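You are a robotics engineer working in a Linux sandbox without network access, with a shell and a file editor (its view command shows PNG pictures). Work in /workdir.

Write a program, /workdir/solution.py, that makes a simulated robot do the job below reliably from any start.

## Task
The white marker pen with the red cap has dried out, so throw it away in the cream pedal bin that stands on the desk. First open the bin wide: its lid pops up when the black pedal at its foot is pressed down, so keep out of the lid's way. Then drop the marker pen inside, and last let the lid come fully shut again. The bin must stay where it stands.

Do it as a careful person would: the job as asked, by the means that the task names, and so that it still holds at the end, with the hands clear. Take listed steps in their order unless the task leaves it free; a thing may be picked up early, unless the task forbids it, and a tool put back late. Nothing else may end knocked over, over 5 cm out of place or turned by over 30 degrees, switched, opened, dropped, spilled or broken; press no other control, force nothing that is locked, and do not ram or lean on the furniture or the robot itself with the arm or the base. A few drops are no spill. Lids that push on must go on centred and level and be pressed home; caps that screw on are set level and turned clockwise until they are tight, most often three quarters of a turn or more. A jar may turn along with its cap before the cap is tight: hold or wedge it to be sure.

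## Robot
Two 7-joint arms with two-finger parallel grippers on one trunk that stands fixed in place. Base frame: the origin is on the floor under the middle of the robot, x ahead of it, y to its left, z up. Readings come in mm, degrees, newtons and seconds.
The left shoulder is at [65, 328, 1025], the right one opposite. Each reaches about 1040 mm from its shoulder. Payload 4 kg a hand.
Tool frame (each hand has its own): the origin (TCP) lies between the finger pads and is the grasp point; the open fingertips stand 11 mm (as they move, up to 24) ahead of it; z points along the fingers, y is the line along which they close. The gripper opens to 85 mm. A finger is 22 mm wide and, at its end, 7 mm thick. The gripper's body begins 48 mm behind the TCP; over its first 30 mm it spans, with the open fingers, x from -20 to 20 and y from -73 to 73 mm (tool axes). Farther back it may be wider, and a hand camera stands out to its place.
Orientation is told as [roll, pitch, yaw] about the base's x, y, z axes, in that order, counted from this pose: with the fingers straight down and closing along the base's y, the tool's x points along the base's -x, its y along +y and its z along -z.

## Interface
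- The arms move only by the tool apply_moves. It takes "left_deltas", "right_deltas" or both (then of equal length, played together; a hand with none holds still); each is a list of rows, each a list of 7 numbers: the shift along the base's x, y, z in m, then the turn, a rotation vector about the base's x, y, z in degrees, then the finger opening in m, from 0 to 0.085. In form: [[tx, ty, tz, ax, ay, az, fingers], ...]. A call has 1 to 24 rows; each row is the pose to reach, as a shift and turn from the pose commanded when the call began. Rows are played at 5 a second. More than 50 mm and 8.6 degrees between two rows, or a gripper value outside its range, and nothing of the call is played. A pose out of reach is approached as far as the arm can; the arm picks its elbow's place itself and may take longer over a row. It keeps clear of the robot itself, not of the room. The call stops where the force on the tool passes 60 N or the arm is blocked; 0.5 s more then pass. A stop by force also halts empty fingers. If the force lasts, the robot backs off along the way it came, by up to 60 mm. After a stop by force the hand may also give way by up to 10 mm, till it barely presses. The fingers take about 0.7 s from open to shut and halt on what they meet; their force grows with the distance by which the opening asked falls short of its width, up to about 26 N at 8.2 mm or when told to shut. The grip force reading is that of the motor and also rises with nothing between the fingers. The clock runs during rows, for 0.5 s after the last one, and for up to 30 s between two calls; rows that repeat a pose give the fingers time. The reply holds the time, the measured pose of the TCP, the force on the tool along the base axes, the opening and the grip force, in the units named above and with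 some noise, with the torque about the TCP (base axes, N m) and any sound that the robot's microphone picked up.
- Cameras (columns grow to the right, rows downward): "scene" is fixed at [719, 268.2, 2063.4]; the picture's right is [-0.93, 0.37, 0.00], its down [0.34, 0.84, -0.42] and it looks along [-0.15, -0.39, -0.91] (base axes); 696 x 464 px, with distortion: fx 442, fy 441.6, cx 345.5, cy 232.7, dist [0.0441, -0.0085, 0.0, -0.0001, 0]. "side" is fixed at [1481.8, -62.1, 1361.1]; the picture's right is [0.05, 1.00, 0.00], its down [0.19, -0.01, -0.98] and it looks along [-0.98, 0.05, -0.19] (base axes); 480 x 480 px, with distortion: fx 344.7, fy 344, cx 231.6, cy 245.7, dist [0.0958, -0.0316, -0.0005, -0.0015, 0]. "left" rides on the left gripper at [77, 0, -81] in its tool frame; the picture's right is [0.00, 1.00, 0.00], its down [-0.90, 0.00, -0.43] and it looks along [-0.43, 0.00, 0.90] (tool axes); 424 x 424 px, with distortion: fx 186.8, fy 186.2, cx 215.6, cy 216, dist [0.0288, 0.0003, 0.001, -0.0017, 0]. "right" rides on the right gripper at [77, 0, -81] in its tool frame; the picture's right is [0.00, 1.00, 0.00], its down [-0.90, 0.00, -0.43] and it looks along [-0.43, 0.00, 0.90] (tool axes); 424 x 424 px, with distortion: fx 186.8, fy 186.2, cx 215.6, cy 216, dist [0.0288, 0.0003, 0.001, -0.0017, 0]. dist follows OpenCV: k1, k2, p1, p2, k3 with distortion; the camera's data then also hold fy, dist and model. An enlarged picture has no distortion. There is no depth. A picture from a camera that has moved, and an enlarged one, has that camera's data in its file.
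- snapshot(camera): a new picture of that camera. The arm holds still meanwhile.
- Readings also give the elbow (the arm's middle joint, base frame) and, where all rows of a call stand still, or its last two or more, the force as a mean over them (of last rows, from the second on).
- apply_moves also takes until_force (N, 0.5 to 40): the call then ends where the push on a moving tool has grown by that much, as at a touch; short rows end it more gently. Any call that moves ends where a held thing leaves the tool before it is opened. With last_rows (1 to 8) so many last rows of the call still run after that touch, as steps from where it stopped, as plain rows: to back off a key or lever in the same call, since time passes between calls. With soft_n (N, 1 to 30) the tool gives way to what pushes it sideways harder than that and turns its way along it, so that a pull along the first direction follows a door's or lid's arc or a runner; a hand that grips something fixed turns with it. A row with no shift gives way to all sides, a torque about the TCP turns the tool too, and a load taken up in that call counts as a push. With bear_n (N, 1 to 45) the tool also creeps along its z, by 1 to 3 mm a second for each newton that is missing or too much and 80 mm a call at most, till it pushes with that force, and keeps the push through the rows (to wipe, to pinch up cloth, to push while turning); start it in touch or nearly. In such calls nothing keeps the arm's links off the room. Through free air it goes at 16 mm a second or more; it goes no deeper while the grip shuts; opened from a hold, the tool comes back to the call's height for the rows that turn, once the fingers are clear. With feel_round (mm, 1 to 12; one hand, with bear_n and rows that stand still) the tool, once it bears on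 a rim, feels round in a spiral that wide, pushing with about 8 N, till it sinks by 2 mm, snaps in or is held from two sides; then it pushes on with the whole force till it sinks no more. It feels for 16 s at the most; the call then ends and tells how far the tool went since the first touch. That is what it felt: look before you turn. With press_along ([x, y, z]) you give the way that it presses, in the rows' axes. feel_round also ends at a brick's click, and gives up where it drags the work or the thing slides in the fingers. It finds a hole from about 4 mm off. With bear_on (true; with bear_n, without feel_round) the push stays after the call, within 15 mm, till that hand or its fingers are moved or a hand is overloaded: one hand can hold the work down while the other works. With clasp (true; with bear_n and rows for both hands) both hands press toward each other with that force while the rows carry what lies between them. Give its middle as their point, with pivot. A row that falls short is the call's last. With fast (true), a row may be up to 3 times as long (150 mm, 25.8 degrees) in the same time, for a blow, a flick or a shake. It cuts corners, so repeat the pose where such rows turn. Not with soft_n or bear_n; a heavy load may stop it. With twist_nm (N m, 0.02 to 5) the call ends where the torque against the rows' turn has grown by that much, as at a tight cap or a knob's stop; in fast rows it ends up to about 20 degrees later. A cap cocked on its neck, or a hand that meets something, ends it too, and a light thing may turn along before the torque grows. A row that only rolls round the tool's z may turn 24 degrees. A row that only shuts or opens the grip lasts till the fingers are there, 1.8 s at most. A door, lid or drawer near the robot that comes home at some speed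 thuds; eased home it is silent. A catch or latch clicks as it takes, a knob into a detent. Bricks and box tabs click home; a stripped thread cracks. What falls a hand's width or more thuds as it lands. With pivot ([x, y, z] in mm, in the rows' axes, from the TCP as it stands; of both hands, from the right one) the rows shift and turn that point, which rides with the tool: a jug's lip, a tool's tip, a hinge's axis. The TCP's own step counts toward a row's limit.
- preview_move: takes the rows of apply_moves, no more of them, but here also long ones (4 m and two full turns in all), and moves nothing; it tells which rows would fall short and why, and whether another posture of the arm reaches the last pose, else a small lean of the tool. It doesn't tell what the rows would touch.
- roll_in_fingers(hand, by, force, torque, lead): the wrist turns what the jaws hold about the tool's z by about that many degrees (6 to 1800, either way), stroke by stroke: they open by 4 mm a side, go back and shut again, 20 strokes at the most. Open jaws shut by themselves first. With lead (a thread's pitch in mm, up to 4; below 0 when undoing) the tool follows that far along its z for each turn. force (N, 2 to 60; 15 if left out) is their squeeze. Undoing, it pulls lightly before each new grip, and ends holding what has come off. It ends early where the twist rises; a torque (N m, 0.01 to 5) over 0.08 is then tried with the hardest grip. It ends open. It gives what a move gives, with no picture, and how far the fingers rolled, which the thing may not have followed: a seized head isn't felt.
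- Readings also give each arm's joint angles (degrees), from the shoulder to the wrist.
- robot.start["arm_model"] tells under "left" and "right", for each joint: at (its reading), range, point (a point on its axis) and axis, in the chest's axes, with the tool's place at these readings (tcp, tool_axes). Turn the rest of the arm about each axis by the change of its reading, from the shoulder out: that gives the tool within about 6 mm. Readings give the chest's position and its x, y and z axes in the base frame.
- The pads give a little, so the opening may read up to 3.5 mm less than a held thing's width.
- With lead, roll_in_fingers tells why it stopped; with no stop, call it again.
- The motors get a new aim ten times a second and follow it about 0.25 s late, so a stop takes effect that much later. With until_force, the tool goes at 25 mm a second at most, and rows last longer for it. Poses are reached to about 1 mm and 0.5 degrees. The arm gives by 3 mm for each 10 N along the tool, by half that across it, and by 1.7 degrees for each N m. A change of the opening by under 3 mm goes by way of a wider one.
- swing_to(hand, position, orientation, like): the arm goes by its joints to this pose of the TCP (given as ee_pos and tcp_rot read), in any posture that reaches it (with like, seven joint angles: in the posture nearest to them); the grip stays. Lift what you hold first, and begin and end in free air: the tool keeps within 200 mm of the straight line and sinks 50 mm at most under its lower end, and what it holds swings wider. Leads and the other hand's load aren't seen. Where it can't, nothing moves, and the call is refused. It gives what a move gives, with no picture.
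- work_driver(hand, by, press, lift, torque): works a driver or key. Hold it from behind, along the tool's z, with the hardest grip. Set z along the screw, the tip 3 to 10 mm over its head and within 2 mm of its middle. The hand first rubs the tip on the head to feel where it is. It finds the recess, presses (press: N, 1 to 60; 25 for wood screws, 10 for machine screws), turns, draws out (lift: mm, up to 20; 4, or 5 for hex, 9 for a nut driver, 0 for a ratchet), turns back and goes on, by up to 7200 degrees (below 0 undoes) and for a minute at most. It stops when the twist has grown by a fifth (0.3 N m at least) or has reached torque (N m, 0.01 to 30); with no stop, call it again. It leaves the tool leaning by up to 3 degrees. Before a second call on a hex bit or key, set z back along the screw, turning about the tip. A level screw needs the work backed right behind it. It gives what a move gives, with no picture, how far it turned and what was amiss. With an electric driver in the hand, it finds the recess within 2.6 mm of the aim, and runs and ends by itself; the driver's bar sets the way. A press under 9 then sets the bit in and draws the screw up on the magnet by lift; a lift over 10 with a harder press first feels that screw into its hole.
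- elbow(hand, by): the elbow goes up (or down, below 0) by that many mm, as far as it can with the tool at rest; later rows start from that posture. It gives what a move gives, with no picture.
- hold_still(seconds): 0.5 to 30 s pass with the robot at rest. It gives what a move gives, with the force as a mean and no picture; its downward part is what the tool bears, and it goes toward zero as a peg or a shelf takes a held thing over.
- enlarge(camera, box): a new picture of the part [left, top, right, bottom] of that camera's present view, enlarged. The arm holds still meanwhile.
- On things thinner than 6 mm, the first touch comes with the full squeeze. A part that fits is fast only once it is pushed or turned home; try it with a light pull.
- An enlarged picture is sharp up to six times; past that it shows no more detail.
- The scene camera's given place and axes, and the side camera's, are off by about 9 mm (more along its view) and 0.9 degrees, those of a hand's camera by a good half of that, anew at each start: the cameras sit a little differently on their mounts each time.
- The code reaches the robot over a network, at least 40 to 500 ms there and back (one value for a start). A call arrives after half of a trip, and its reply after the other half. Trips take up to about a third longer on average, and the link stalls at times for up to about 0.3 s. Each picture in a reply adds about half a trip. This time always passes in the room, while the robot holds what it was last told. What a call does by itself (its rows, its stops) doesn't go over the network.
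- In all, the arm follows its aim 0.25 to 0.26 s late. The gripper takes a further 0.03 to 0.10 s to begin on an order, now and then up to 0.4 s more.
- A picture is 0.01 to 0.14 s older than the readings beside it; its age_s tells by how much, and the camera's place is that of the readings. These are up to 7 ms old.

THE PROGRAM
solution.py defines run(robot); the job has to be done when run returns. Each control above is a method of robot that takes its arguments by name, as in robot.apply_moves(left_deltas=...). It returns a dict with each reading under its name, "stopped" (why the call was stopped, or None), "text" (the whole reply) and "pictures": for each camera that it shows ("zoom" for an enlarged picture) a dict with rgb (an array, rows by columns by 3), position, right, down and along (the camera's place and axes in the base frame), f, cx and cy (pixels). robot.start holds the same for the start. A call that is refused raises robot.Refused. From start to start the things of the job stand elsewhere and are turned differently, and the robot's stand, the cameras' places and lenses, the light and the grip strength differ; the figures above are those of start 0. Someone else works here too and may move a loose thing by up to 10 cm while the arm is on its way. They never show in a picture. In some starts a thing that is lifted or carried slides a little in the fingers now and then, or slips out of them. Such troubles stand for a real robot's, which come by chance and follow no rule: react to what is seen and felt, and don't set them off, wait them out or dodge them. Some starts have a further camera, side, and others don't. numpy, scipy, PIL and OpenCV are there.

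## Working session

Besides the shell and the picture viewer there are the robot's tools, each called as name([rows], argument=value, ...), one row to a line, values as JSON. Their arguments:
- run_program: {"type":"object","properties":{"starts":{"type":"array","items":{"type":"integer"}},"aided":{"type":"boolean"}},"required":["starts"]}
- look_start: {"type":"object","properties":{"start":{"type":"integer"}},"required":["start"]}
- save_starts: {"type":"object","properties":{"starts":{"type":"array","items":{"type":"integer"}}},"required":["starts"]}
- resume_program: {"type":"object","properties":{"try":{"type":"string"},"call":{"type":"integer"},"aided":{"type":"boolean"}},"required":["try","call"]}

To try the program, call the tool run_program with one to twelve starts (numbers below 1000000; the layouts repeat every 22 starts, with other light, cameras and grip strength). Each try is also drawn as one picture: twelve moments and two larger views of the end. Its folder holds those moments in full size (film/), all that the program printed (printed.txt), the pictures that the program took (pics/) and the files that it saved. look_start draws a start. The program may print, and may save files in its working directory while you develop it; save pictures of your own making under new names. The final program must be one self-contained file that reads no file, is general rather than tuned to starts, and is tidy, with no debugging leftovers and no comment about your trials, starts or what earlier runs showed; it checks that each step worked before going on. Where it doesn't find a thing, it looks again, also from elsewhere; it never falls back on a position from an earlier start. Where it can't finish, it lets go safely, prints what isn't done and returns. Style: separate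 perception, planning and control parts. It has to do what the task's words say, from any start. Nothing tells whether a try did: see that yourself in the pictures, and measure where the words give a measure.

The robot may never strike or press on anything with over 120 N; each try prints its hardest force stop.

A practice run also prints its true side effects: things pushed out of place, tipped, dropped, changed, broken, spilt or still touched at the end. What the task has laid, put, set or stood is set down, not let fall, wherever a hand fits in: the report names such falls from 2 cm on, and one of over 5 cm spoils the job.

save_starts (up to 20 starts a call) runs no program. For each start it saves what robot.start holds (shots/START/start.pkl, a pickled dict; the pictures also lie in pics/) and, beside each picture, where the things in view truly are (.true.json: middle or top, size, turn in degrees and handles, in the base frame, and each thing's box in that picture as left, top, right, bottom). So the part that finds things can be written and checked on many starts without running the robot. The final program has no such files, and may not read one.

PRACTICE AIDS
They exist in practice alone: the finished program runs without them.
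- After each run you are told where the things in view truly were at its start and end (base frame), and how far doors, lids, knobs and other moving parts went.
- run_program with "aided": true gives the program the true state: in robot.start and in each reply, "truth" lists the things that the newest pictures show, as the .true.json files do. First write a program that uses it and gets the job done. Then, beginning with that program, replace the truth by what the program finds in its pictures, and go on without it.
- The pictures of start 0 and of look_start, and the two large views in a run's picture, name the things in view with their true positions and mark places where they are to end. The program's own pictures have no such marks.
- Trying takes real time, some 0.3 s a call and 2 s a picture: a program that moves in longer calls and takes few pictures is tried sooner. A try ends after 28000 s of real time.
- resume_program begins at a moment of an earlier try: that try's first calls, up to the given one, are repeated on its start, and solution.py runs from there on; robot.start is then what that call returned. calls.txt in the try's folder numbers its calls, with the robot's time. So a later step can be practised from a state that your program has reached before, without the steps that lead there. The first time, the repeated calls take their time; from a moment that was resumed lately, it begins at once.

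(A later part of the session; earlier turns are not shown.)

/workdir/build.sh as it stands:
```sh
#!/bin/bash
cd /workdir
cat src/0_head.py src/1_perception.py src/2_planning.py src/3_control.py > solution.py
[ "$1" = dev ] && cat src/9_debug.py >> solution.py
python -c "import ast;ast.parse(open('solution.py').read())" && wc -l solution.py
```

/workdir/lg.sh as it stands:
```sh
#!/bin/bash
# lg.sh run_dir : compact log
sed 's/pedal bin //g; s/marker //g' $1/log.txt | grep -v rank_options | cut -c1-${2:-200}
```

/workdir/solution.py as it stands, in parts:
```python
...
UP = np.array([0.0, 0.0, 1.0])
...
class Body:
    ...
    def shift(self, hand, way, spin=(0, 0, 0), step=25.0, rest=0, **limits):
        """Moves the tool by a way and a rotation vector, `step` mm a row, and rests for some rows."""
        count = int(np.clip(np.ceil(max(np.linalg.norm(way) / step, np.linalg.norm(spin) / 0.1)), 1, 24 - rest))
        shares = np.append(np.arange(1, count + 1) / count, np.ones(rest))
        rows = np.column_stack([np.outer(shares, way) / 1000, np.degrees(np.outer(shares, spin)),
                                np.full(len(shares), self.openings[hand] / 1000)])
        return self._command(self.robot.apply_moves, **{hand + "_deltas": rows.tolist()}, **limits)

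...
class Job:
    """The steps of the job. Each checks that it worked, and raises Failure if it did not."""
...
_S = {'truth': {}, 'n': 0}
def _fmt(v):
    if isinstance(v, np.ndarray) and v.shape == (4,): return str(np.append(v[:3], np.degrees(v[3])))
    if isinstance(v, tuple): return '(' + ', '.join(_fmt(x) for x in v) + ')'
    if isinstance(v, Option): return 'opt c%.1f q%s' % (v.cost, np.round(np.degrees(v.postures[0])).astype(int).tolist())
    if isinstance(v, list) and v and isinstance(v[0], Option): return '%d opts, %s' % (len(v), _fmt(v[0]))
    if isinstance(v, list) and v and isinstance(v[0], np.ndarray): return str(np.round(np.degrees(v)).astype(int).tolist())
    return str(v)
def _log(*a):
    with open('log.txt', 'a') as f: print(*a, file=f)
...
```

```bash
cd /workdir && ls -la runs | tail -16; for d in runs/022_*; do echo "$d: $(ls $d | wc -l) files: $(ls $d | head -8 | tr '\n' ' ')"; done; df -h /workdir /tmp; du -sh runs shots v 2>/dev/null; free -m; uptime; ps aux --sort=-%cpu | head -5
```

```text
drwxr-xr-x  4 agent agent 4096 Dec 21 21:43 021_start64
drwxr-xr-x  4 agent agent 4096 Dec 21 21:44 021_start89
drwxr-xr-x  4 agent agent 4096 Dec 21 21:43 021_start93
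drwxr-xr-x  4 agent agent 4096 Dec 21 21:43 021_start95
drwxr-xr-x  4 agent agent 4096 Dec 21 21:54 022_start100
drwxr-xr-x  4 agent agent 4096 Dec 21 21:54 022_start101
drwxr-xr-x  4 agent agent 4096 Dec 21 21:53 022_start102
drwxr-xr-x  4 agent agent 4096 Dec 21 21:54 022_start103
drwxr-xr-x  4 agent agent 4096 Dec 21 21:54 022_start104
drwxr-xr-x  4 agent agent 4096 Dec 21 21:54 022_start105
drwxr-xr-x  4 agent agent 4096 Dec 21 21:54 022_start106
drwxr-xr-x  4 agent agent 4096 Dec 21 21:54 022_start107
drwxr-xr-x  4 agent agent 4096 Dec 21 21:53 022_start108
drwxr-xr-x  4 agent agent 4096 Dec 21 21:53 022_start109
drwxr-xr-x  4 agent agent 4096 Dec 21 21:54 022_start110
drwxr-xr-x  4 agent agent 4096 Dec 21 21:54 022_start58
runs/022_start100: 15 files: log.txt p01_find_bin.pkl p02_find_pen.pkl p03_measure_bin.pkl p04_find_pen.pkl p05_measure_pen.pkl p06_measure_pedal.pkl p07_lid_is_low.pkl 
runs/022_start101: 17 files: log.txt p01_find_bin.pkl p02_find_pen.pkl p03_measure_bin.pkl p04_find_pen.pkl p05_measure_pen.pkl p06_find_pen.pkl p07_find_pen.pkl 
runs/022_start102: 15 files: log.txt p01_find_bin.pkl p02_find_pen.pkl p03_measure_bin.pkl p04_find_pen.pkl p05_measure_pen.pkl p06_measure_pedal.pkl p07_lid_is_low.pkl 
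runs/022_start103: 15 files: log.txt p01_find_bin.pkl p02_find_pen.pkl p03_measure_bin.pkl p04_find_pen.pkl p05_measure_pen.pkl p06_measure_pedal.pkl p07_lid_is_low.pkl 
runs/022_start104: 18 files: calls.txt film film.png log.txt p01_find_bin.pkl p02_find_pen.pkl p03_measure_bin.pkl p04_find_pen.pkl 
runs/022_start105: 18 files: log.txt p01_find_bin.pkl p02_find_pen.pkl p03_measure_bin.pkl p04_find_pen.pkl p05_measure_pen.pkl p06_find_pen.pkl p07_find_pen.pkl 
runs/022_start106: 20 files: log.txt p01_find_bin.pkl p02_find_pen.pkl p03_measure_bin.pkl p04_find_pen.pkl p05_measure_pen.pkl p06_find_bin.pkl p07_find_pen.pkl 
runs/022_start107: 15 files: log.txt p01_find_bin.pkl p02_find_pen.pkl p03_measure_bin.pkl p04_find_pen.pkl p05_measure_pen.pkl p06_measure_pedal.pkl p07_lid_is_low.pkl 
runs/022_start108: 15 files: log.txt p01_find_bin.pkl p02_find_pen.pkl p03_measure_bin.pkl p04_find_pen.pkl p05_measure_pen.pkl p06_measure_pedal.pkl p07_lid_is_low.pkl 
runs/022_start109: 15 files: log.txt p01_find_bin.pkl p02_find_pen.pkl p03_measure_bin.pkl p04_find_pen.pkl p05_measure_pen.pkl p06_measure_pedal.pkl p07_lid_is_low.pkl 
runs/022_start110: 15 files: log.txt p01_find_bin.pkl p02_find_pen.pkl p03_measure_bin.pkl p04_find_pen.pkl p05_measure_pen.pkl p06_measure_pedal.pkl p07_lid_is_low.pkl 
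runs/022_start58: 15 files: log.txt p01_find_bin.pkl p02_find_pen.pkl p03_measure_bin.pkl p04_find_pen.pkl p05_measure_pen.pkl p06_measure_pedal.pkl p07_lid_is_low.pkl 
Filesystem      Size  Used Avail Use% Mounted on
/dev/vda        252G  3.4G   78G   5% /
/dev/vda        252G  3.4G   78G   5% /
1.6G	runs
379M	shots
8.8M	v
               total        used        free      shared  buff/cache   available
Mem:            3987         351        3214          13         647        3635
Swap:              0           0           0
 21:56:23 up  3:56,  0 users,  load average: 0.46, 1.63, 1.49
USER       PID %CPU %MEM    VSZ   RSS TTY      STAT START   TIME COMMAND
agent     6002  2.7  0.0   5704  3008 ?        S    21:56   0:00 bash /dev/fd/3
root         1  0.4  0.3  67688 13436 ?        S<Ll 18:00   1:09 /process_api --firecracker-init --addr 0.0.0.0:2024 --max-ws-buffer-size 32768 --block-local-connections --log-vsock-port 5002 --control-vsock-port 5001 --listen-vsock-port 2024 --tcp-readiness-only --auth-required
root      4456  0.4  0.0      0     0 ?        I    20:54   0:15 [kdamond.0]
```

```bash
cd /workdir && for d in runs/022_*; do echo "== $d"; ls -la --time-style=full-iso $d | awk '{print $7,$9}' | sort | tail -3 | tr '\n' ';' | cut -c1-200; echo; tail -2 $d/log.txt | cut -c1-150; cat $d/printed.txt 2>/dev/null; done
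```

```text
== runs/022_start100
21:54:33.734117505 states.pkl;21:54:33.789008802 log.txt;21:54:33.802273103 .link;

  t 159.4 r swing [374.5, -334.9, 1129.0] F [0.2, 0.3, 0.3] w 0.0 q [-110, -22, -77, 90, -21, 95, -148]  dq 1 | other z 1202.5 F -0.1   
   plan_path -> [[-107, -15, -83, 90, -15, 92, -157]] [0.0s]
Done: the pen is in the bin and the lid is shut.
== runs/022_start101
21:54:34.634117549 log.txt;21:54:34.634117549 states.pkl;21:54:34.639402106 .link;

  t 150.8 r line [611.4, 59.3, 818.1] F [-3.9, -1.8, 6.9] w 0.1 q [51, 67, -9, 54, 57, 76, -120]  | other z 1201.3 F -0.2  ['heard: thud'] 
  t 156.2 r line [611.9, 57.8, 819.5] F [-0.4, -0.4, 0.4] w 0.1 q [51, 67, -8, 55, 57, 76, -119]  | other z 1201.1 F -0.7   
== runs/022_start102
21:54:19.774116837 log.txt;21:54:19.774116837 states.pkl;21:54:19.954116846 .link;

  t 179.8 l swing [363.9, 247.0, 1231.8] F [-0.5, 0.6, -0.2] w 85.4 q [75, -16, 39, 84, 16, 93, 123]  dq 2 | other z 1129.5 F 0.5   
  t 182.0 l swing [373.8, 335.1, 1129.1] F [0.6, -1.4, 0.3] w 85.4 q [109, -34, 66, 93, 31, 100, 139]  dq 0 | other z 1129.5 F 1.1   
Done: the pen is in the bin and the lid is shut.
== runs/022_start103
21:54:33.546117496 log.txt;21:54:33.546117496 states.pkl;21:54:33.874117512 .link;

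  t 172.9 l swing [394.5, 338.3, 1158.4] F [-0.6, 0.7, 0.4] w 85.2 q [-97, 0, -91, 86, -3, 88, -121]  dq 2 | other z 1129.8 F 0.1   
  t 175.5 l swing [373.5, 335.8, 1129.9] F [0.4, -0.6, -0.2] w 85.2 q [-106, -16, -81, 90, -16, 92, -155]  dq 2 | other z 1129.8 F -0.5   
Done: the pen is in the bin and the lid is shut.
== runs/022_start104
21:54:02.734116022 states.pkl;21:54:23.606117021 film;21:54:23.626117022 .;

  t 167.4 l swing [494.0, 544.0, 1267.9] F [-0.5, 0.4, 0.2] w 85.2 q [-84, -6, -62, 84, 14, 57, -146]  dq 2 | other z 1129.3 F 0.3   
  t 170.2 l swing [373.4, 335.8, 1129.3] F [-0.3, 0.2, 0.4] w 85.2 q [-107, -17, -81, 90, -16, 93, -154]  dq 3 | other z 1129.2 F -0.3   
Done: the pen is in the bin and the lid is shut.
== runs/022_start105
21:54:32.503252001 printed.txt;21:54:34.030117520 log.txt;21:54:34.037167377 .link;

## park [] t 157.8
   plan_path -> [[71, 34, 58, 82, -44, 71, 81], [91, -9, 67, 95, 11, 81, 105], [109, -33, 67, 93, 31, 100, 139]] [1.4s]
Done: the pen is in the bin and the lid is shut.
== runs/022_start106
21:54:34.304485135 printed.txt;21:54:34.314117533 log.txt;21:54:34.318117533 .link;

## park [] t 206.0
   plan_path -> [[117, -42, 60, 93, 37, 107, 128]] [0.0s]
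Setback: the pen slipped out of the fingers.
Done: the pen is in the bin and the lid is shut.
== runs/022_start107
21:54:35.346117583 log.txt;21:54:35.346117583 states.pkl;21:54:35.351079419 .link;

  t 150.6 r swing [357.3, -254.1, 1133.2] F [-0.3, 0.8, 0.4] w 0.0 q [84, 10, 37, 101, 37, 96, 41]  dq 5 | other z 1204.7 F -0.4   
  t 152.8 r swing [349.7, -279.0, 1167.4] F [0.4, 0.3, 0.7] w 0.0 q [92, -6, 43, 98, 36, 98, 72]  dq 6 | other z 1204.8 F 0.0   
Done: the pen is in the bin and the lid is shut.
== runs/022_start108
21:54:19.526116826 log.txt;21:54:19.526116826 states.pkl;21:54:19.738116836 .link;

  t 160.4 l swing [391.8, 336.6, 1160.5] F [-0.6, 0.2, 0.0] w 84.6 q [-98, -1, -92, 86, -3, 89, -120]  dq 4 | other z 1129.6 F -0.3   
  t 163.0 l swing [373.6, 335.0, 1129.9] F [-0.9, -1.0, 0.4] w 84.6 q [-107, -16, -82, 90, -16, 92, -156]  dq 1 | other z 1129.5 F -1.3   
Done: the pen is in the bin and the lid is shut.
== runs/022_start109
21:54:13.618116543 log.txt;21:54:13.618116543 states.pkl;21:54:13.746116549 .link;

  t 173.5 l swing [366.1, 260.0, 1233.3] F [0.2, -0.2, -0.8] w 85.2 q [71, -15, 35, 84, 18, 93, 123]  dq 2 | other z 1129.8 F 0.2   
  t 175.9 l swing [374.1, 335.8, 1128.8] F [-0.9, 0.1, 0.6] w 85.2 q [109, -33, 66, 93, 31, 100, 139]  dq 0 | other z 1129.8 F 0.8   
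Done: the pen is in the bin and the lid is shut.
== runs/022_start110
21:54:20.878116890 log.txt;21:54:20.878116890 states.pkl;21:54:21.034116898 .link;

  t 161.5 l swing [364.4, 235.7, 1221.3] F [0.3, 0.6, -0.9] w 85.2 q [72, -12, 51, 82, 0, 94, 120]  dq 2 | other z 1129.3 F 0.3   
  t 163.9 l swing [373.2, 335.2, 1129.0] F [0.4, -0.4, 0.3] w 85.2 q [109, -33, 66, 93, 31, 100, 139]  dq 0 | other z 1129.3 F -0.1   
Done: the pen is in the bin and the lid is shut.
== runs/022_start58
21:54:32.746117458 log.txt;21:54:32.746117458 states.pkl;21:54:32.752460400 .link;

   plan_path -> [[67, 47, 14, 71, 45, 98, -44], [84, 9, 37, 96, 34, 96, 41], [117, -42, 60, 93, 37, 107, 128]] [1.9s]
  t 144.5 r swing [521.8, -12.7, 975.4] F [1.3, -0.3, 0.3] w 0.0 q [60, 53, 3, 62, 47, 94, -83]  dq 1 | other z 1197.8 F 0.1   
Done: the pen is in the bin and the lid is shut.
```

```bash
cd /workdir && ./build.sh dev && cat >> solution.py <<'EOF'
_fb = find_bin
def find_bin(view):
    _S['fb'] = _S.get('fb', 0) + 1
    r = _fb(view)
    if _S['fb'] <= 14 and _S.setdefault('blind', True):
        _log('   (hidden find_bin', _S['fb'], view.opening is not None, _fmt(r), ')'); return None
    return r
_rom = Job.reach_over_mouth
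_pid = Job.pedal_is_down
def _reach(self):
    _rom(self)
    if not _S.get('slipped'):
        _S['slipped'] = True
        self.body.shift(self.presser, 5 * UP)
        self.body.robot.apply_moves(**{self.carrier + '_deltas': [[0, 0, 0, 0, 0, 0, 0.035]] * 3})
        self.body.shift(self.carrier, np.zeros(3), rest=4)
Job.reach_over_mouth = _reach
EOF
python -c "import ast;ast.parse(open('solution.py').read())"
```

```text
1347 solution.py
```

run_program(starts=[34,35,37], aided=true)

```text
start 34: the program ran to its end; ended at 248 s after 108 calls; force stops 0; side effects: none; picture: runs/023_start34/film.png
truly, at the start (base frame, mm): pedal bin lid middle [680.0, -49.0, 1113.0], turned to -0.0 degrees (shut 0.0, open 94.0); marker pen middle [732.0, 343.0, 759.0], turned 48.0 degrees
truly, at the end (base frame, mm): pedal bin lid middle [680.0, -49.0, 1113.0], turned to -0.0 degrees (shut 0.0, open 94.0); marker pen middle [707.0, -89.0, 782.0], turned 109.0 degrees
truly, parts that move: pedal bin lid turns from 0 (shut) to 94 (open) degrees: -0 at the start, -0 to 68.2 on the way, -0 at the end; pedal turns from 0 (shut) to 6 (open) degrees: -0 at the start, -0 to 6.5 on the way, -0 at the end; ctrl key slides from 0 (shut) to 3 (open) mm: -0 at the start, -0 to -0 on the way, -0 at the end; fn key slides from 0 (shut) to 3 (open) mm: -0 at the start, -0 to -0 on the way, -0 at the end; shift key slides from 0 (shut) to 3 (open) mm: -0 at the start, -0 to -0 on the way, -0 at the end; alt key slides from 0 (shut) to 3 (open) mm: -0 at the start, -0 to -0 on the way, -0 at the end; caps key slides from 0 (shut) to 3 (open) mm: -0 at the start, -0 to -0 on the way, -0 at the end; z key slides from 0 (shut) to 3 (open) mm: -0 at the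 start, -0 to -0 on the way, -0 at the end
Setback: the bin is not to be seen.
Setback: the pen slipped out of the fingers.
Done: the pen is in the bin and the lid is shut.

start 35: the program ran to its end; ended at 304 s after 110 calls; force stops 0; side effects: none; picture: runs/023_start35/film.png
truly, at the start (base frame, mm): pedal bin lid middle [630.0, -99.0, 1113.0], turned to -0.0 degrees (shut 0.0, open 94.0); marker pen middle [612.0, 187.0, 759.0], turned 163.0 degrees; insulating tape middle [610.0, 400.0, 759.0], turned 90.0 degrees
truly, at the end (base frame, mm): pedal bin lid middle [630.0, -99.0, 1113.0], turned to -0.0 degrees (shut 0.0, open 94.0); marker pen middle [649.0, -90.0, 782.0], turned 138.0 degrees; insulating tape middle [610.0, 400.0, 759.0], turned 90.0 degrees
truly, parts that move: pedal bin lid turns from 0 (shut) to 94 (open) degrees: -0 at the start, -0 to 68.2 on the way, -0 at the end; pedal turns from 0 (shut) to 6 (open) degrees: -0 at the start, -0 to 6.5 on the way, -0 at the end; space key slides from 0 (shut) to 3 (open) mm: -0 at the start, -0 to -0 on the way, -0 at the end; second alt key slides from 0 (shut) to 3 (open) mm: -0 at the start, -0 to -0 on the way, -0 at the end; second fn key slides from 0 (shut) to 3 (open) mm: -0 at the start, -0 to -0 on the way, -0 at the end; menu key slides from 0 (shut) to 3 (open) mm: -0 at the start, -0 to -0 on the way, -0 at the end; alt key slides from 0 (shut) to 3 (open) mm: -0 at the start, -0 to -0 on the way, -0 at the end; m key slides from 0 (shut) to 3 (open) mm: -0 at the start, -0 to -0 on the way, -0 at the end
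Setback: the bin is not to be seen.
Setback: the pen slipped out of the fingers.
Done: the pen is in the bin and the lid is shut.

start 37: the program ran to its end; ended at 243 s after 106 calls; force stops 0; side effects: none; picture: runs/023_start37/film.png
truly, at the start (base frame, mm): pedal bin lid middle [630.0, -49.0, 1113.0], turned to -0.0 degrees (shut 0.0, open 94.0); marker pen middle [587.0, 228.0, 759.0], turned 80.0 degrees
truly, at the end (base frame, mm): pedal bin lid middle [630.0, -49.0, 1113.0], turned to -0.0 degrees (shut 0.0, open 94.0); marker pen middle [650.0, -44.0, 783.0], turned 121.0 degrees
truly, parts that move: pedal bin lid turns from 0 (shut) to 94 (open) degrees: -0 at the start, -0 to 68.2 on the way, -0 at the end; pedal turns from 0 (shut) to 6 (open) degrees: -0 at the start, -0 to 6.5 on the way, -0 at the end; space key slides from 0 (shut) to 3 (open) mm: -0 at the start, -0 to -0 on the way, -0 at the end; alt key slides from 0 (shut) to 3 (open) mm: -0 at the start, -0 to -0 on the way, -0 at the end; second alt key slides from 0 (shut) to 3 (open) mm: -0 at the start, -0 to -0 on the way, -0 at the end; fn key slides from 0 (shut) to 3 (open) mm: -0 at the start, -0 to -0 on the way, -0 at the end; second fn key slides from 0 (shut) to 3 (open) mm: -0 at the start, -0 to -0 on the way, -0 at the end; b key slides from 0 (shut) to 3 (open) mm: -0 at the start, -0 to -0 on the way, -0 at the end
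Setback: the bin is not to be seen.
Setback: the pen slipped out of the fingers.
Done: the pen is in the bin and the lid is shut.
```

```bash
cd /workdir && for s in 34 35 37; do echo == $s; grep -E 'hidden find_bin|find_bin #15|measure_bin' runs/023_start$s/log.txt | cut -c1-120; done; python ev.py runs/023_*; ./lg.sh runs/023_start34 175 | grep -A26 '## drop_pen'
```

```text
== 34
   (hidden find_bin 1 False [690. -65. 765.  88.] )
   (hidden find_bin 2 False [690. -65. 765.  88.] )
   (hidden find_bin 3 True [662.  -48.  762.5  90. ] )
   (hidden find_bin 4 False [690. -65. 765.  88.] )
   (hidden find_bin 5 True None )
   (hidden find_bin 6 False [690. -65. 765.  88.] )
   (hidden find_bin 7 True None )
   (hidden find_bin 8 False [690. -65. 765.  88.] )
   (hidden find_bin 9 True [684.  -47.  742.5 -16. ] )
   (hidden find_bin 10 False [690. -65. 765.  88.] )
   (hidden find_bin 11 True [720.    6.  697.5 -44. ] )
   (hidden find_bin 12 False [690. -65. 765.  88.] )
   (hidden find_bin 13 True None )
   (hidden find_bin 14 False [690. -65. 765.  88.] )
   find_bin #15 -> [690. -65. 765.  88.] [2.0s]
   measure_bin #17 -> ([679.5 -47.5 762.5  90.6], True) [1.0s]
== 35
   (hidden find_bin 1 False [ 613. -114.  755.   90.] )
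   (hidden find_bin 2 False [ 612.  -113.   757.5   90. ] )
   (hidden find_bin 3 True [ 636. -101.  745.   92.] )
   (hidden find_bin 4 False [ 612.  -113.   757.5   90. ] )
   (hidden find_bin 5 True None )
   (hidden find_bin 6 False [ 612.  -113.   757.5   90. ] )
   (hidden find_bin 7 True [ 678.  -196.   682.5 -118. ] )
   (hidden find_bin 8 False [ 613. -114.  755.   90.] )
   (hidden find_bin 9 True [630. -99. 750.  34.] )
   (hidden find_bin 10 False [ 613. -114.  755.   90.] )
   (hidden find_bin 11 True [ 626. -100.  750.  -40.] )
   (hidden find_bin 12 False [ 613. -114.  755.   90.] )
   (hidden find_bin 13 True None )
   (hidden find_bin 14 False [ 613. -114.  755.   90.] )
   find_bin #15 -> [ 612.  -113.   757.5   90. ] [1.5s]
   measure_bin #17 -> ([ 629.  -103.5  753.    90.6], True) [1.5s]
== 37
   (hidden find_bin 1 False [638. -59. 745.  90.] )
   (hidden find_bin 2 False [638. -59. 745.  90.] )
   (hidden find_bin 3 True [627.  -52.  747.5  92. ] )
   (hidden find_bin 4 False [638. -59. 745.  90.] )
   (hidden find_bin 5 True None )
   (hidden find_bin 6 False [638. -59. 745.  90.] )
   (hidden find_bin 7 True [ 657. -116.  695.  146.] )
   (hidden find_bin 8 False [638. -59. 745.  90.] )
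   (hidden find_bin 9 True [627.  -53.  747.5  38. ] )
   (hidden find_bin 10 False [638. -59. 745.  90.] )
   (hidden find_bin 11 True [643. -28. 725. 116.] )
   (hidden find_bin 12 False [638. -59. 745.  90.] )
   (hidden find_bin 13 True None )
   (hidden find_bin 14 False [638. -59. 745.  90.] )
   find_bin #15 -> [638. -59. 745.  90.] [1.5s]
   measure_bin #17 -> ([633.5 -47.5 752.5  90. ], True) [0.8s]
023_start34 find_bin #5=None find_bin #7=None find_bin #13=None !spot_bin the bin is not to be seen F9@press_pedal_home161.5 F12@press_pedal_home162.8 F17@press_pedal_home164.2 _low:F F12@reach_over_mouth174.6 _bin:T _bin:T shut:T | Done: the pe
023_start35 find_bin #5=None find_bin #13=None !spot_bin the bin is not to be seen F11@press_pedal_home198.4 F15@press_pedal_home200.2 F20@press_pedal_home201.9 _low:F F12@reach_over_mouth214.0 _bin:T _bin:T shut:T | Done: the pe
023_start37 find_bin #5=None find_bin #13=None !spot_bin the bin is not to be seen F10@press_pedal_home155.8 F13@press_pedal_home157.2 F18@press_pedal_home158.5 _low:F F9@reach_over_mouth167.6 _bin:T _bin:T thud@release_lid shut:T | Done: the pe
## drop_pen [] t 164.2
## reach_over_mouth [] t 164.2
   plan_path -> [[-32, 48, -63, 40, -2, 87, 63]] [0.0s]
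  t 169.2 l swing [677.0, 242.3, 1212.4] F [0.8, 0.7, 0.0] w 16.6 q [-32, 48, -63, 40, -2, 87, 64]  dq 1 | other z 789.8 F 15.2   [('lid', 68.2), ('pen', ([681.0, 233.0, 1192.
  t 172.1 l line [678.4, -6.8, 1197.6] F [0.1, -0.7, -0.1] w 16.6 q [-8, 46, -57, 45, 2, 67, 48]  | other z 789.8 F 15.7   [('lid', 68.2), ('pen', ([682.0, -16.0, 1177.0], 106
  t 173.8 l line [679.6, -27.2, 1152.2] F [-0.9, -0.2, -0.2] w 16.6 q [-8, 47, -57, 52, 2, 59, 49]  | other z 789.7 F 15.6   [('lid', 68.2), ('pen', ([684.0, -36.0, 1132.0], 1
  t 174.6 r line [654.3, 108.5, 789.8] F [-3.6, -2.9, 10.6] w 0.0 q [-114, -78, -134, 45, 4, 57, -87]  | other z 1151.4 F -0.3   [('lid', 68.2), ('pen', ([684.0, -36.0, 1132.0
  t 179.7 l line [679.4, -25.9, 1152.1] F [-1.1, -0.1, 0.2] w 0.0 q [-8, 47, -57, 53, 2, 59, 49]  | other z 789.8 F 11.3   [('lid', 68.2), ('pen', ([707.0, -90.0, 782.0], 109.
  t 180.7 l line [678.8, -6.9, 1197.1] F [0.0, 0.5, -0.2] w 0.0 q [-8, 45, -57, 45, 2, 67, 48]  | other z 789.8 F 10.8   [('lid', 68.2), ('pen', ([707.0, -90.0, 782.0], 109.0)
  t 183.3 l line [677.6, 242.6, 1212.4] F [-0.1, 0.7, 0.1] w 0.0 q [-32, 48, -63, 39, -2, 87, 64]  | other z 789.8 F 11.1   [('lid', 68.2), ('pen', ([707.0, -90.0, 782.0], 109
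## reach_over_mouth [] t 183.3
   plan_path -> [[-32, 47, -62, 40, -3, 87, 64]] [0.0s]
  t 185.7 l swing [676.9, 242.0, 1212.4] F [-0.3, 0.2, 1.0] w 0.0 q [-32, 48, -63, 40, -2, 87, 64]  dq 1 | other z 789.8 F 10.3   [('lid', 68.2), ('pen', ([707.0, -90.0, 782.0
  t 188.8 l line [679.2, -5.7, 1197.8] F [0.3, 1.1, -0.3] w 0.0 q [-8, 45, -56, 46, 1, 66, 48]  | other z 789.8 F 10.0   [('lid', 68.2), ('pen', ([707.0, -89.0, 782.0], 109.0)
  t 190.8 l line [679.6, -27.2, 1106.9] F [-0.4, -0.5, 0.4] w 0.0 q [-9, 48, -55, 60, 0, 52, 52]  | other z 789.8 F 10.5   [('lid', 68.2), ('pen', ([707.0, -89.0, 782.0], 109.
  t 192.7 l line [679.5, -26.5, 1107.1] F [-0.7, 0.4, -0.2] w 84.9 q [-10, 48, -55, 60, 0, 52, 52]  | other z 789.8 F 11.0   [('lid', 68.2), ('pen', ([707.0, -89.0, 782.0], 10
   pen_in_bin #22 -> True [0.0s]
  t 194.2 l line [677.6, -7.1, 1197.8] F [-1.3, -0.7, -0.4] w 84.9 q [-7, 45, -55, 45, 0, 67, 49]  | other z 789.8 F 10.4   [('lid', 68.2), ('pen', ([707.0, -89.0, 782.0], 109
   pen_in_bin #23 -> True [0.0s]
## shut_lid [] t 194.2
## release_lid [] t 194.2
  t 196.9 l line [677.7, 243.1, 1212.8] F [-0.2, -1.1, 1.0] w 84.9 q [-31, 48, -61, 39, -4, 87, 64]  | other z 789.9 F 8.6   [('lid', 68.2), ('pen', ([707.0, -89.0, 782.0], 10
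  t 198.1 r line [654.3, 108.7, 790.1] F [2.0, 0.4, 1.8] w 0.0 q [-114, -78, -134, 45, 3, 57, -87]  | other z 1212.4 F -0.1   [('lid', 68.2), ('pen', ([707.0, -89.0, 782.0], 1
  t 199.2 r line [653.4, 108.9, 795.8] F [0.0, -0.2, 3.3] w 0.0 q [-114, -77, -134, 46, 3, 57, -86]  | other z 1212.5 F -0.6   [('lid', 54.2), ('pen', ([707.0, -89.0, 782.0], 
  t 200.4 r line [653.4, 109.1, 805.0] F [-2.8, 0.0, 7.3] w 0.0 q [-114, -76, -134, 46, 3, 57, -86]  | other z 1212.6 F -0.1   [('lid', 31.8), ('pen', ([707.0, -89.0, 782.0], 
  t 205.8 r line [653.5, 109.5, 814.2] F [-2.5, -2.8, 9.9] w 0.0 q [-114, -76, -134, 45, 3, 58, -86]  | other z 1212.6 F 0.0   [('lid', 9.3), ('pen', ([707.0, -89.0, 782.0], 1
  t 211.2 r line [653.4, 109.3, 818.1] F [-2.1, 0.2, 6.8] w 0.0 q [-114, -75, -134, 46, 3, 58, -85]  | other z 1212.6 F -0.6   [('lid', -0.0), ('pen', ([707.0, -89.0, 782.0], 
```

View /workdir/runs/023_start35/film.png

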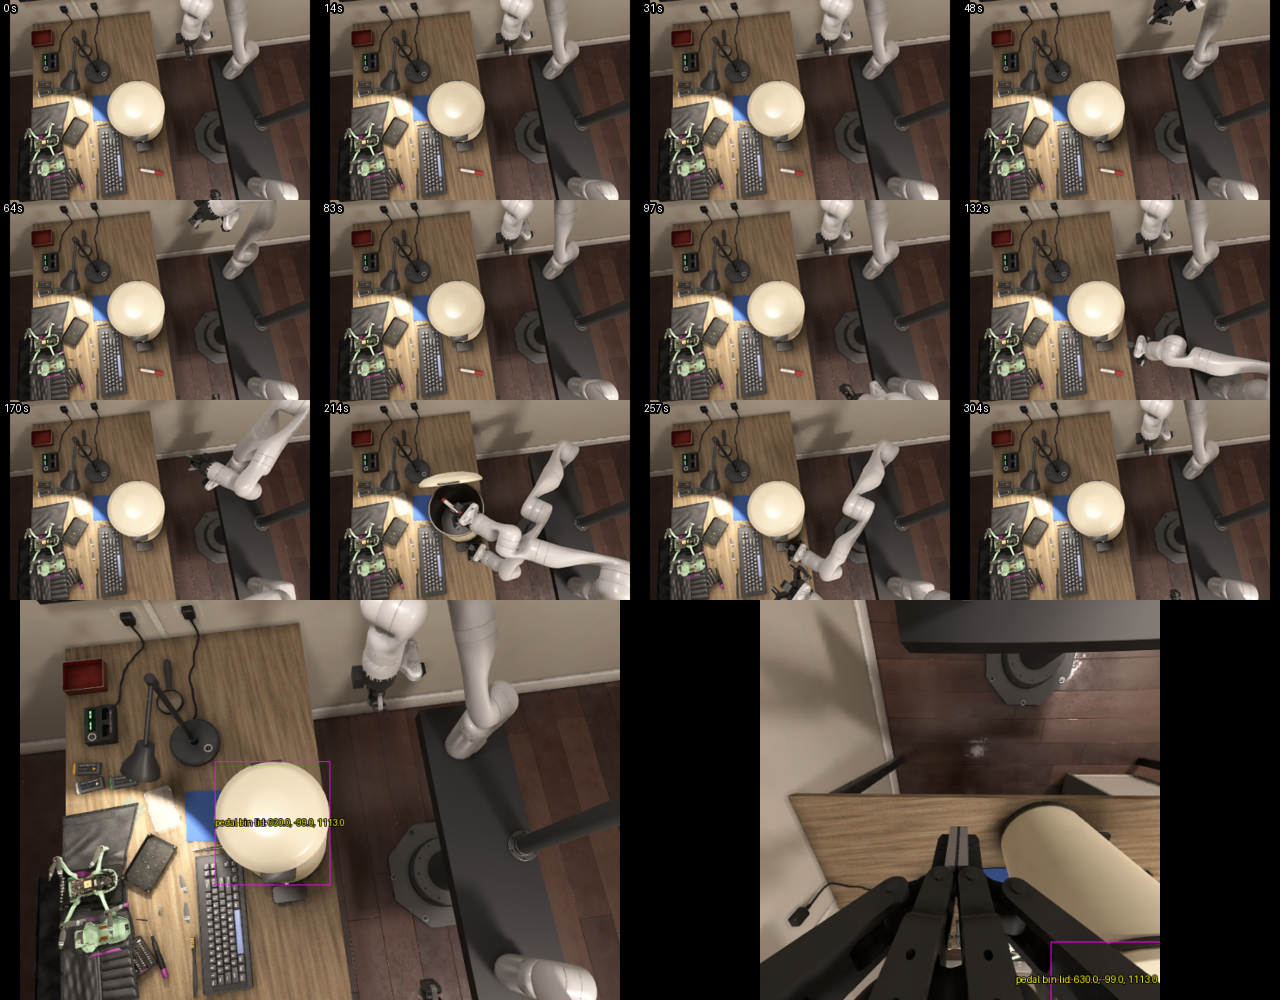

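```bash
cd /workdir && ./build.sh dev && cat >> solution.py <<'EOF'
_rom = Job.reach_over_mouth
def _reach(self):
    if not _S.get('slipped'):
        _S['slipped'] = True
        self.body.shift(self.presser, 11 * UP)
        self.body.robot.apply_moves(**{self.carrier + '_deltas': [[0, 0, 0, 0, 0, 0, 0.035]] * 3})
        self.body.shift(self.carrier, np.zeros(3), rest=4)
    _rom(self)
Job.reach_over_mouth = _reach
EOF
python -c "import ast;ast.parse(open('solution.py').read())"
```

```text
1347 solution.py
```

run_program(starts=[36,38,39,40], aided=true)

```text
start 36: the program ran to its end; ended at 383 s after 147 calls; force stops 0; side effects: none; picture: runs/024_start36/film.png
truly, at the start (base frame, mm): pedal bin lid middle [600.0, -199.0, 1113.0], turned to -0.0 degrees (shut 0.0, open 94.0); marker pen middle [661.0, 241.0, 759.0], turned 58.0 degrees; pedal bin middle [600.0, -200.0, 922.0], turned 176.0 degrees; insulating tape middle [610.0, 400.0, 759.0], turned 90.0 degrees
truly, at the end (base frame, mm): pedal bin lid middle [600.0, -199.0, 1113.0], turned to -0.0 degrees (shut 0.0, open 94.0); marker pen middle [615.0, -244.0, 783.0], turned 100.0 degrees; pedal bin middle [600.0, -200.0, 922.0], turned 176.0 degrees; insulating tape middle [610.0, 400.0, 759.0], turned 90.0 degrees
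truly, parts that move: pedal bin lid turns from 0 (shut) to 94 (open) degrees: -0 at the start, -0 to 68.2 on the way, -0 at the end; pedal turns from 0 (shut) to 6 (open) degrees: -0 at the start, -0 to 6.5 on the way, -0 at the end; space key slides from 0 (shut) to 3 (open) mm: -0 at the start, -0 to -0 on the way, -0 at the end; second alt key slides from 0 (shut) to 3 (open) mm: -0 at the start, -0 to -0 on the way, -0 at the end; second fn key slides from 0 (shut) to 3 (open) mm: -0 at the start, -0 to -0 on the way, -0 at the end; m key slides from 0 (shut) to 3 (open) mm: -0 at the start, -0 to -0 on the way, -0 at the end; n key slides from 0 (shut) to 3 (open) mm: -0 at the start, -0 to -0 on the way, -0 at the end; comma key slides from 0 (shut) to 3 (open) mm: -0 at the start, -0 to -0 on the way, -0 at the end
Setback: the pen slipped out of the fingers.
Setback: the pen is not to be seen in the bin.
Done: the pen is in the bin and the lid is shut.

start 38: the program ran to its end; ended at 433 s after 165 calls; force stops 0; side effects: none; picture: runs/024_start38/film.png
truly, at the start (base frame, mm): pedal bin lid middle [680.0, -49.0, 1113.0], turned to -0.0 degrees (shut 0.0, open 94.0); marker pen middle [729.0, 267.0, 759.0], turned -45.0 degrees
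truly, at the end (base frame, mm): pedal bin lid middle [680.0, -49.0, 1113.0], turned to -0.0 degrees (shut 0.0, open 94.0); marker pen middle [709.0, -63.0, 782.0], turned -50.0 degrees
truly, parts that move: pedal bin lid turns from 0 (shut) to 94 (open) degrees: -0 at the start, -0 to 68.2 on the way, -0 at the end; pedal turns from 0 (shut) to 6 (open) degrees: -0 at the start, -0 to 6.5 on the way, -0 at the end; fn key slides from 0 (shut) to 3 (open) mm: -0 at the start, -0 to -0 on the way, -0 at the end; alt key slides from 0 (shut) to 3 (open) mm: -0 at the start, -0 to -0 on the way, -0 at the end; ctrl key slides from 0 (shut) to 3 (open) mm: -0 at the start, -0 to -0 on the way, -0 at the end; space key slides from 0 (shut) to 3 (open) mm: -0 at the start, -0 to -0 on the way, -0 at the end; z key slides from 0 (shut) to 3 (open) mm: -0 at the start, -0 to -0 on the way, -0 at the end; x key slides from 0 (shut) to 3 (open) mm: -0 at the start, -0 to -0 on the way, -0 at the end
Setback: the pen slipped out of the fingers.
Setback: the pen slipped out of the fingers.
Setback: the pen is not to be seen in the bin.
Done: the pen is in the bin and the lid is shut.

start 39: the program ran to its end; ended at 376 s after 153 calls; force stops 0; side effects: none; picture: runs/024_start39/film.png
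truly, at the start (base frame, mm): pedal bin lid middle [411.0, -551.0, 1113.0], turned to -0.0 degrees (shut 0.0, open 94.0); marker pen middle [638.0, -229.0, 759.0], turned 135.0 degrees; desk lamp arm middle [480.0, -887.0, 1063.0], turned to -0.0 degrees (shut 0.0, open 80.0); pedal bin middle [410.0, -552.0, 922.0], turned 135.0 degrees
truly, at the end (base frame, mm): pedal bin lid middle [411.0, -551.0, 1113.0], turned to -0.0 degrees (shut 0.0, open 94.0); marker pen middle [412.0, -575.0, 784.0], turned 110.0 degrees; desk lamp arm middle [480.0, -887.0, 1063.0], turned to -0.0 degrees (shut 0.0, open 80.0); pedal bin middle [410.0, -552.0, 922.0], turned 135.0 degrees
truly, parts that move: pedal bin lid turns from 0 (shut) to 94 (open) degrees: -0 at the start, -0 to 68.2 on the way, -0 at the end; desk lamp arm turns from 0 (shut) to 80 (open) degrees: -0 at the start, -0 to -0 on the way, -0 at the end; pedal turns from 0 (shut) to 6 (open) degrees: -0 at the start, -0 to 6.5 on the way, -0 at the end; space key slides from 0 (shut) to 3 (open) mm: -0 at the start, -0 to -0 on the way, -0 at the end; second alt key slides from 0 (shut) to 3 (open) mm: -0 at the start, -0 to -0 on the way, -0 at the end; second fn key slides from 0 (shut) to 3 (open) mm: -0 at the start, -0 to -0 on the way, -0 at the end; alt key slides from 0 (shut) to 3 (open) mm: -0 at the start, -0 to -0 on the way, -0 at the end; fn key slides from 0 (shut) to 3 (open) mm: -0 at the start, -0 to -0 on the way, -0 at the end
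Setback: the pen slipped out of the fingers.
Setback: the pen is not to be seen in the bin.
Done: the pen is in the bin and the lid is shut.

start 40: the program ran to its end; ended at 360 s after 147 calls; force stops 0; side effects: none; picture: runs/024_start40/film.png
truly, at the start (base frame, mm): pedal bin lid middle [650.0, 40.0, 1113.0], turned to -0.0 degrees (shut 0.0, open 94.0); marker pen middle [655.0, 287.0, 759.0], turned 109.0 degrees
truly, at the end (base frame, mm): pedal bin lid middle [650.0, 40.0, 1113.0], turned to -0.0 degrees (shut 0.0, open 94.0); marker pen middle [660.0, 43.0, 783.0], turned 132.0 degrees
truly, parts that move: pedal bin lid turns from 0 (shut) to 94 (open) degrees: -0 at the start, -0 to 68.2 on the way, -0 at the end; pedal turns from 0 (shut) to 6 (open) degrees: -0 at the start, -0 to 6.5 on the way, -0 at the end; ctrl key slides from 0 (shut) to 3 (open) mm: -0 at the start, -0 to -0 on the way, -0 at the end; fn key slides from 0 (shut) to 3 (open) mm: -0 at the start, -0 to -0 on the way, -0 at the end; alt key slides from 0 (shut) to 3 (open) mm: -0 at the start, -0 to -0 on the way, -0 at the end; shift key slides from 0 (shut) to 3 (open) mm: -0 at the start, -0 to -0 on the way, -0 at the end; z key slides from 0 (shut) to 3 (open) mm: -0 at the start, -0 to -0 on the way, -0 at the end; x key slides from 0 (shut) to 3 (open) mm: -0 at the start, -0 to -0 on the way, -0 at the end
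Setback: the pen slipped out of the fingers.
Setback: the pen is not to be seen in the bin.
Done: the pen is in the bin and the lid is shut.
```

```bash
cd /workdir && python ev.py runs/024_* | cut -c1-420; ./lg.sh runs/024_start36 150 | grep -m1 -A20 '## drop_pen'; ./build.sh && python - <<'EOF'
import ast,re,sys
src=open('/workdir/solution.py').read();tree=ast.parse(src)
names=[n.name for n in ast.walk(tree) if isinstance(n,(ast.FunctionDef,ast.ClassDef))]
for n in tree.body:
    if isinstance(n,ast.Assign):
        names+=[x.id for t in n.targets for x in ast.walk(t) if isinstance(x,ast.Name)]
print('unused',[n for n in set(names) if len(re.findall(r'\b'+n+r'\b',src))<2])
print('file/debug',re.findall(r'open\(|pickle|truth|_log|time\.|imwrite|\.save',src))
print('max line',max(map(len,src.split('\n'))))
EOF
python -m pyflakes solution.py 2>&1 | head; grep -n '#' solution.py | cut -c1-130; cp solution.py final_candidate.py; md5sum solution.py
```

```text
024_start36 measure_pen #5=None F12@press_pedal_home115.3 F14@press_pedal_home116.9 F21@press_pedal_home118.6 _low:F F8@press_pedal_home132.8 F11@press_pedal_home134.5 F18@press_pedal_home136.2 _bin:F _bin:F !drop_pen the pen is not to be seen in the bin F12@press_pedal_home302.4 F17@press_pedal_home304.1 _low:F _bin:T _bin:T shut:T | Done: the pe
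024_start38 !fetch_pen the pen slipped out of the fingers measure_pen #10=None F8@press_pedal_home181.3 F12@press_pedal_home183.0 F17@press_pedal_home184.7 _low:F F6@press_pedal_home199.1 F9@press_pedal_home200.7 F10@press_pedal_home202.4 F17@press_pedal_home204.1 _bin:F _bin:F !drop_pen the pen is not to be seen in the bin F10@press_pedal_home355.6 F15@press_pedal_home357.3 F17@press_pedal_home359.0 _low:F _bin:T _b
024_start39 measure_pen #5=None F6@press_pedal_home110.5 F10@press_pedal_home112.0 F15@press_pedal_home113.5 F18@press_pedal_home115.1 _low:F F6@drop_pen117.1 F9@press_pedal_home128.9 F12@press_pedal_home130.4 F16@press_pedal_home132.0 F16@press_pedal_home133.6 _bin:F _bin:F !drop_pen the pen is not to be seen in the bin thud@release_lid F7@press_pedal_home290.9 F8@press_pedal_home292.4 F11@press_pedal_home293.9 F14@
024_start40 F8@press_pedal_home105.5 F12@press_pedal_home106.9 F15@press_pedal_home108.4 F20@press_pedal_home109.9 _low:F F7@drop_pen111.4 F10@press_pedal_home123.1 F13@press_pedal_home124.6 F16@press_pedal_home126.1 F20@press_pedal_home127.5 _bin:F _bin:F !drop_pen the pen is not to be seen in the bin F8@press_pedal_home284.1 F13@press_pedal_home285.5 F16@press_pedal_home287.0 _low:F _bin:T _bin:T thud@release_lid s
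## drop_pen [] t 118.6
  t 120.5 r line [592.3, -38.5, 790.1] F [-0.3, -1.2, 4.1] w 0.0 q [48, 65, -4, 66, 52, 73, -130]  | other z 947.2 F -0.1   [('lid', 68.2), ('pen', ([
  t 126.3 l line [628.4, 257.2, 947.4] F [0.0, 0.5, 0.9] w 0.1 q [-13, 43, -25, 66, 2, 72, 88]  | other z 790.2 F 3.6   [('lid', 68.2), ('pen', ([628.
## reach_over_mouth [] t 126.3
   plan_path -> [[-13, 31, -28, 60, -33, 75, 73]] [0.0s]
  t 131.2 l swing [617.4, 87.7, 1208.4] F [0.0, 0.0, 0.1] w 0.1 q [-14, 31, -30, 60, -32, 75, 73]  dq 1 | other z 790.2 F 4.2   [('lid', 68.2), ('pen'
## press_pedal_home [] t 131.2
  t 132.8 r line [592.2, -38.5, 790.0] F [-0.7, -1.0, 8.4] w 0.0 q [48, 65, -4, 66, 52, 73, -131]  | other z 1207.8 F 0.2   [('lid', 68.2), ('pen', ([
  t 134.5 r line [592.2, -38.4, 790.0] F [-2.0, -1.1, 10.4] w 0.0 q [48, 65, -4, 66, 52, 73, -131]  | other z 1207.9 F 0.4   [('lid', 68.2), ('pen', (
  t 136.2 r line [592.2, -38.3, 789.9] F [-5.8, -2.9, 17.3] w 0.0 q [48, 65, -4, 66, 52, 74, -131]  | other z 1208.1 F -0.1   [('lid', 68.2), ('pen', 
  t 138.6 l line [602.4, -160.3, 1192.1] F [0.3, 1.3, 0.0] w 0.1 q [17, 38, -25, 49, -22, 60, 52]  | other z 789.8 F 17.3   [('lid', 68.2), ('pen', ([
  t 140.0 l line [599.4, -180.1, 1102.2] F [-0.3, 0.0, 0.2] w 0.1 q [16, 40, -28, 62, -24, 46, 58]  | other z 789.8 F 18.3   [('lid', 68.2), ('pen', (
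  t 142.1 l line [599.7, -179.9, 1102.0] F [0.4, 0.8, 0.0] w 84.5 q [16, 40, -27, 62, -23, 46, 58]  | other z 789.8 F 17.6   [('lid', 68.2), ('pen', (
   pen_in_bin #11 -> False [0.0s]
  t 144.2 l line [601.6, -160.2, 1192.0] F [0.0, 1.0, -0.5] w 84.5 q [17, 38, -25, 49, -22, 60, 51]  | other z 789.8 F 17.8   [('lid', 68.2), ('pen', 
   pen_in_bin #12 -> False [0.0s]
!! FAILURE in drop_pen the pen is not to be seen in the bin
!! FAILURE in throw_pen_away the pen is not to be seen in the bin
## throw_pen_away [] t 144.2
## clear_away [] t 144.2
## release_lid [] t 144.2
1286 solution.py
unused ['run']
file/debug []
max line 112
python3.13: No module named pyflakes
66:# --------------------------------------------------------------------------------------------------
67:# Perception
68:# --------------------------------------------------------------------------------------------------
433:# --------------------------------------------------------------------------------------------------
434:# Planning
435:# --------------------------------------------------------------------------------------------------
444:# Balls that cover the arm: from joint, to joint, share of the way, radius.
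449:# Balls that cover the hand, in tool axes: x, y, z, radius, share of the fingers' travel.
455:# Balls that cover the robot's mast and head.
526:    opening: float                  # of the moving hand
527:    load: np.ndarray = None         # points of what that hand holds, in tool axes
528:    lid: np.ndarray = None          # the range of angles that the lid may have; shut if None
529:    other_arm: tuple = None         # centres and radii of its balls
530:    free_spots: tuple = ()          # places on the desk that are known to be free of clutter
531:    doubt: float = 0.0              # how far the bin may be from where it is thought to be
829:# --------------------------------------------------------------------------------------------------
830:# Control
831:# --------------------------------------------------------------------------------------------------
963:        self.pedal_top = None           # the hand's height at its first touch, while it holds the pedal
966:    # Moving about
1013:    # Finding things
1089:    # Handling the pen
1174:    # Working the lid
1244:    # The whole of it
034d90338f8aee398368d5959362f661  solution.py
```

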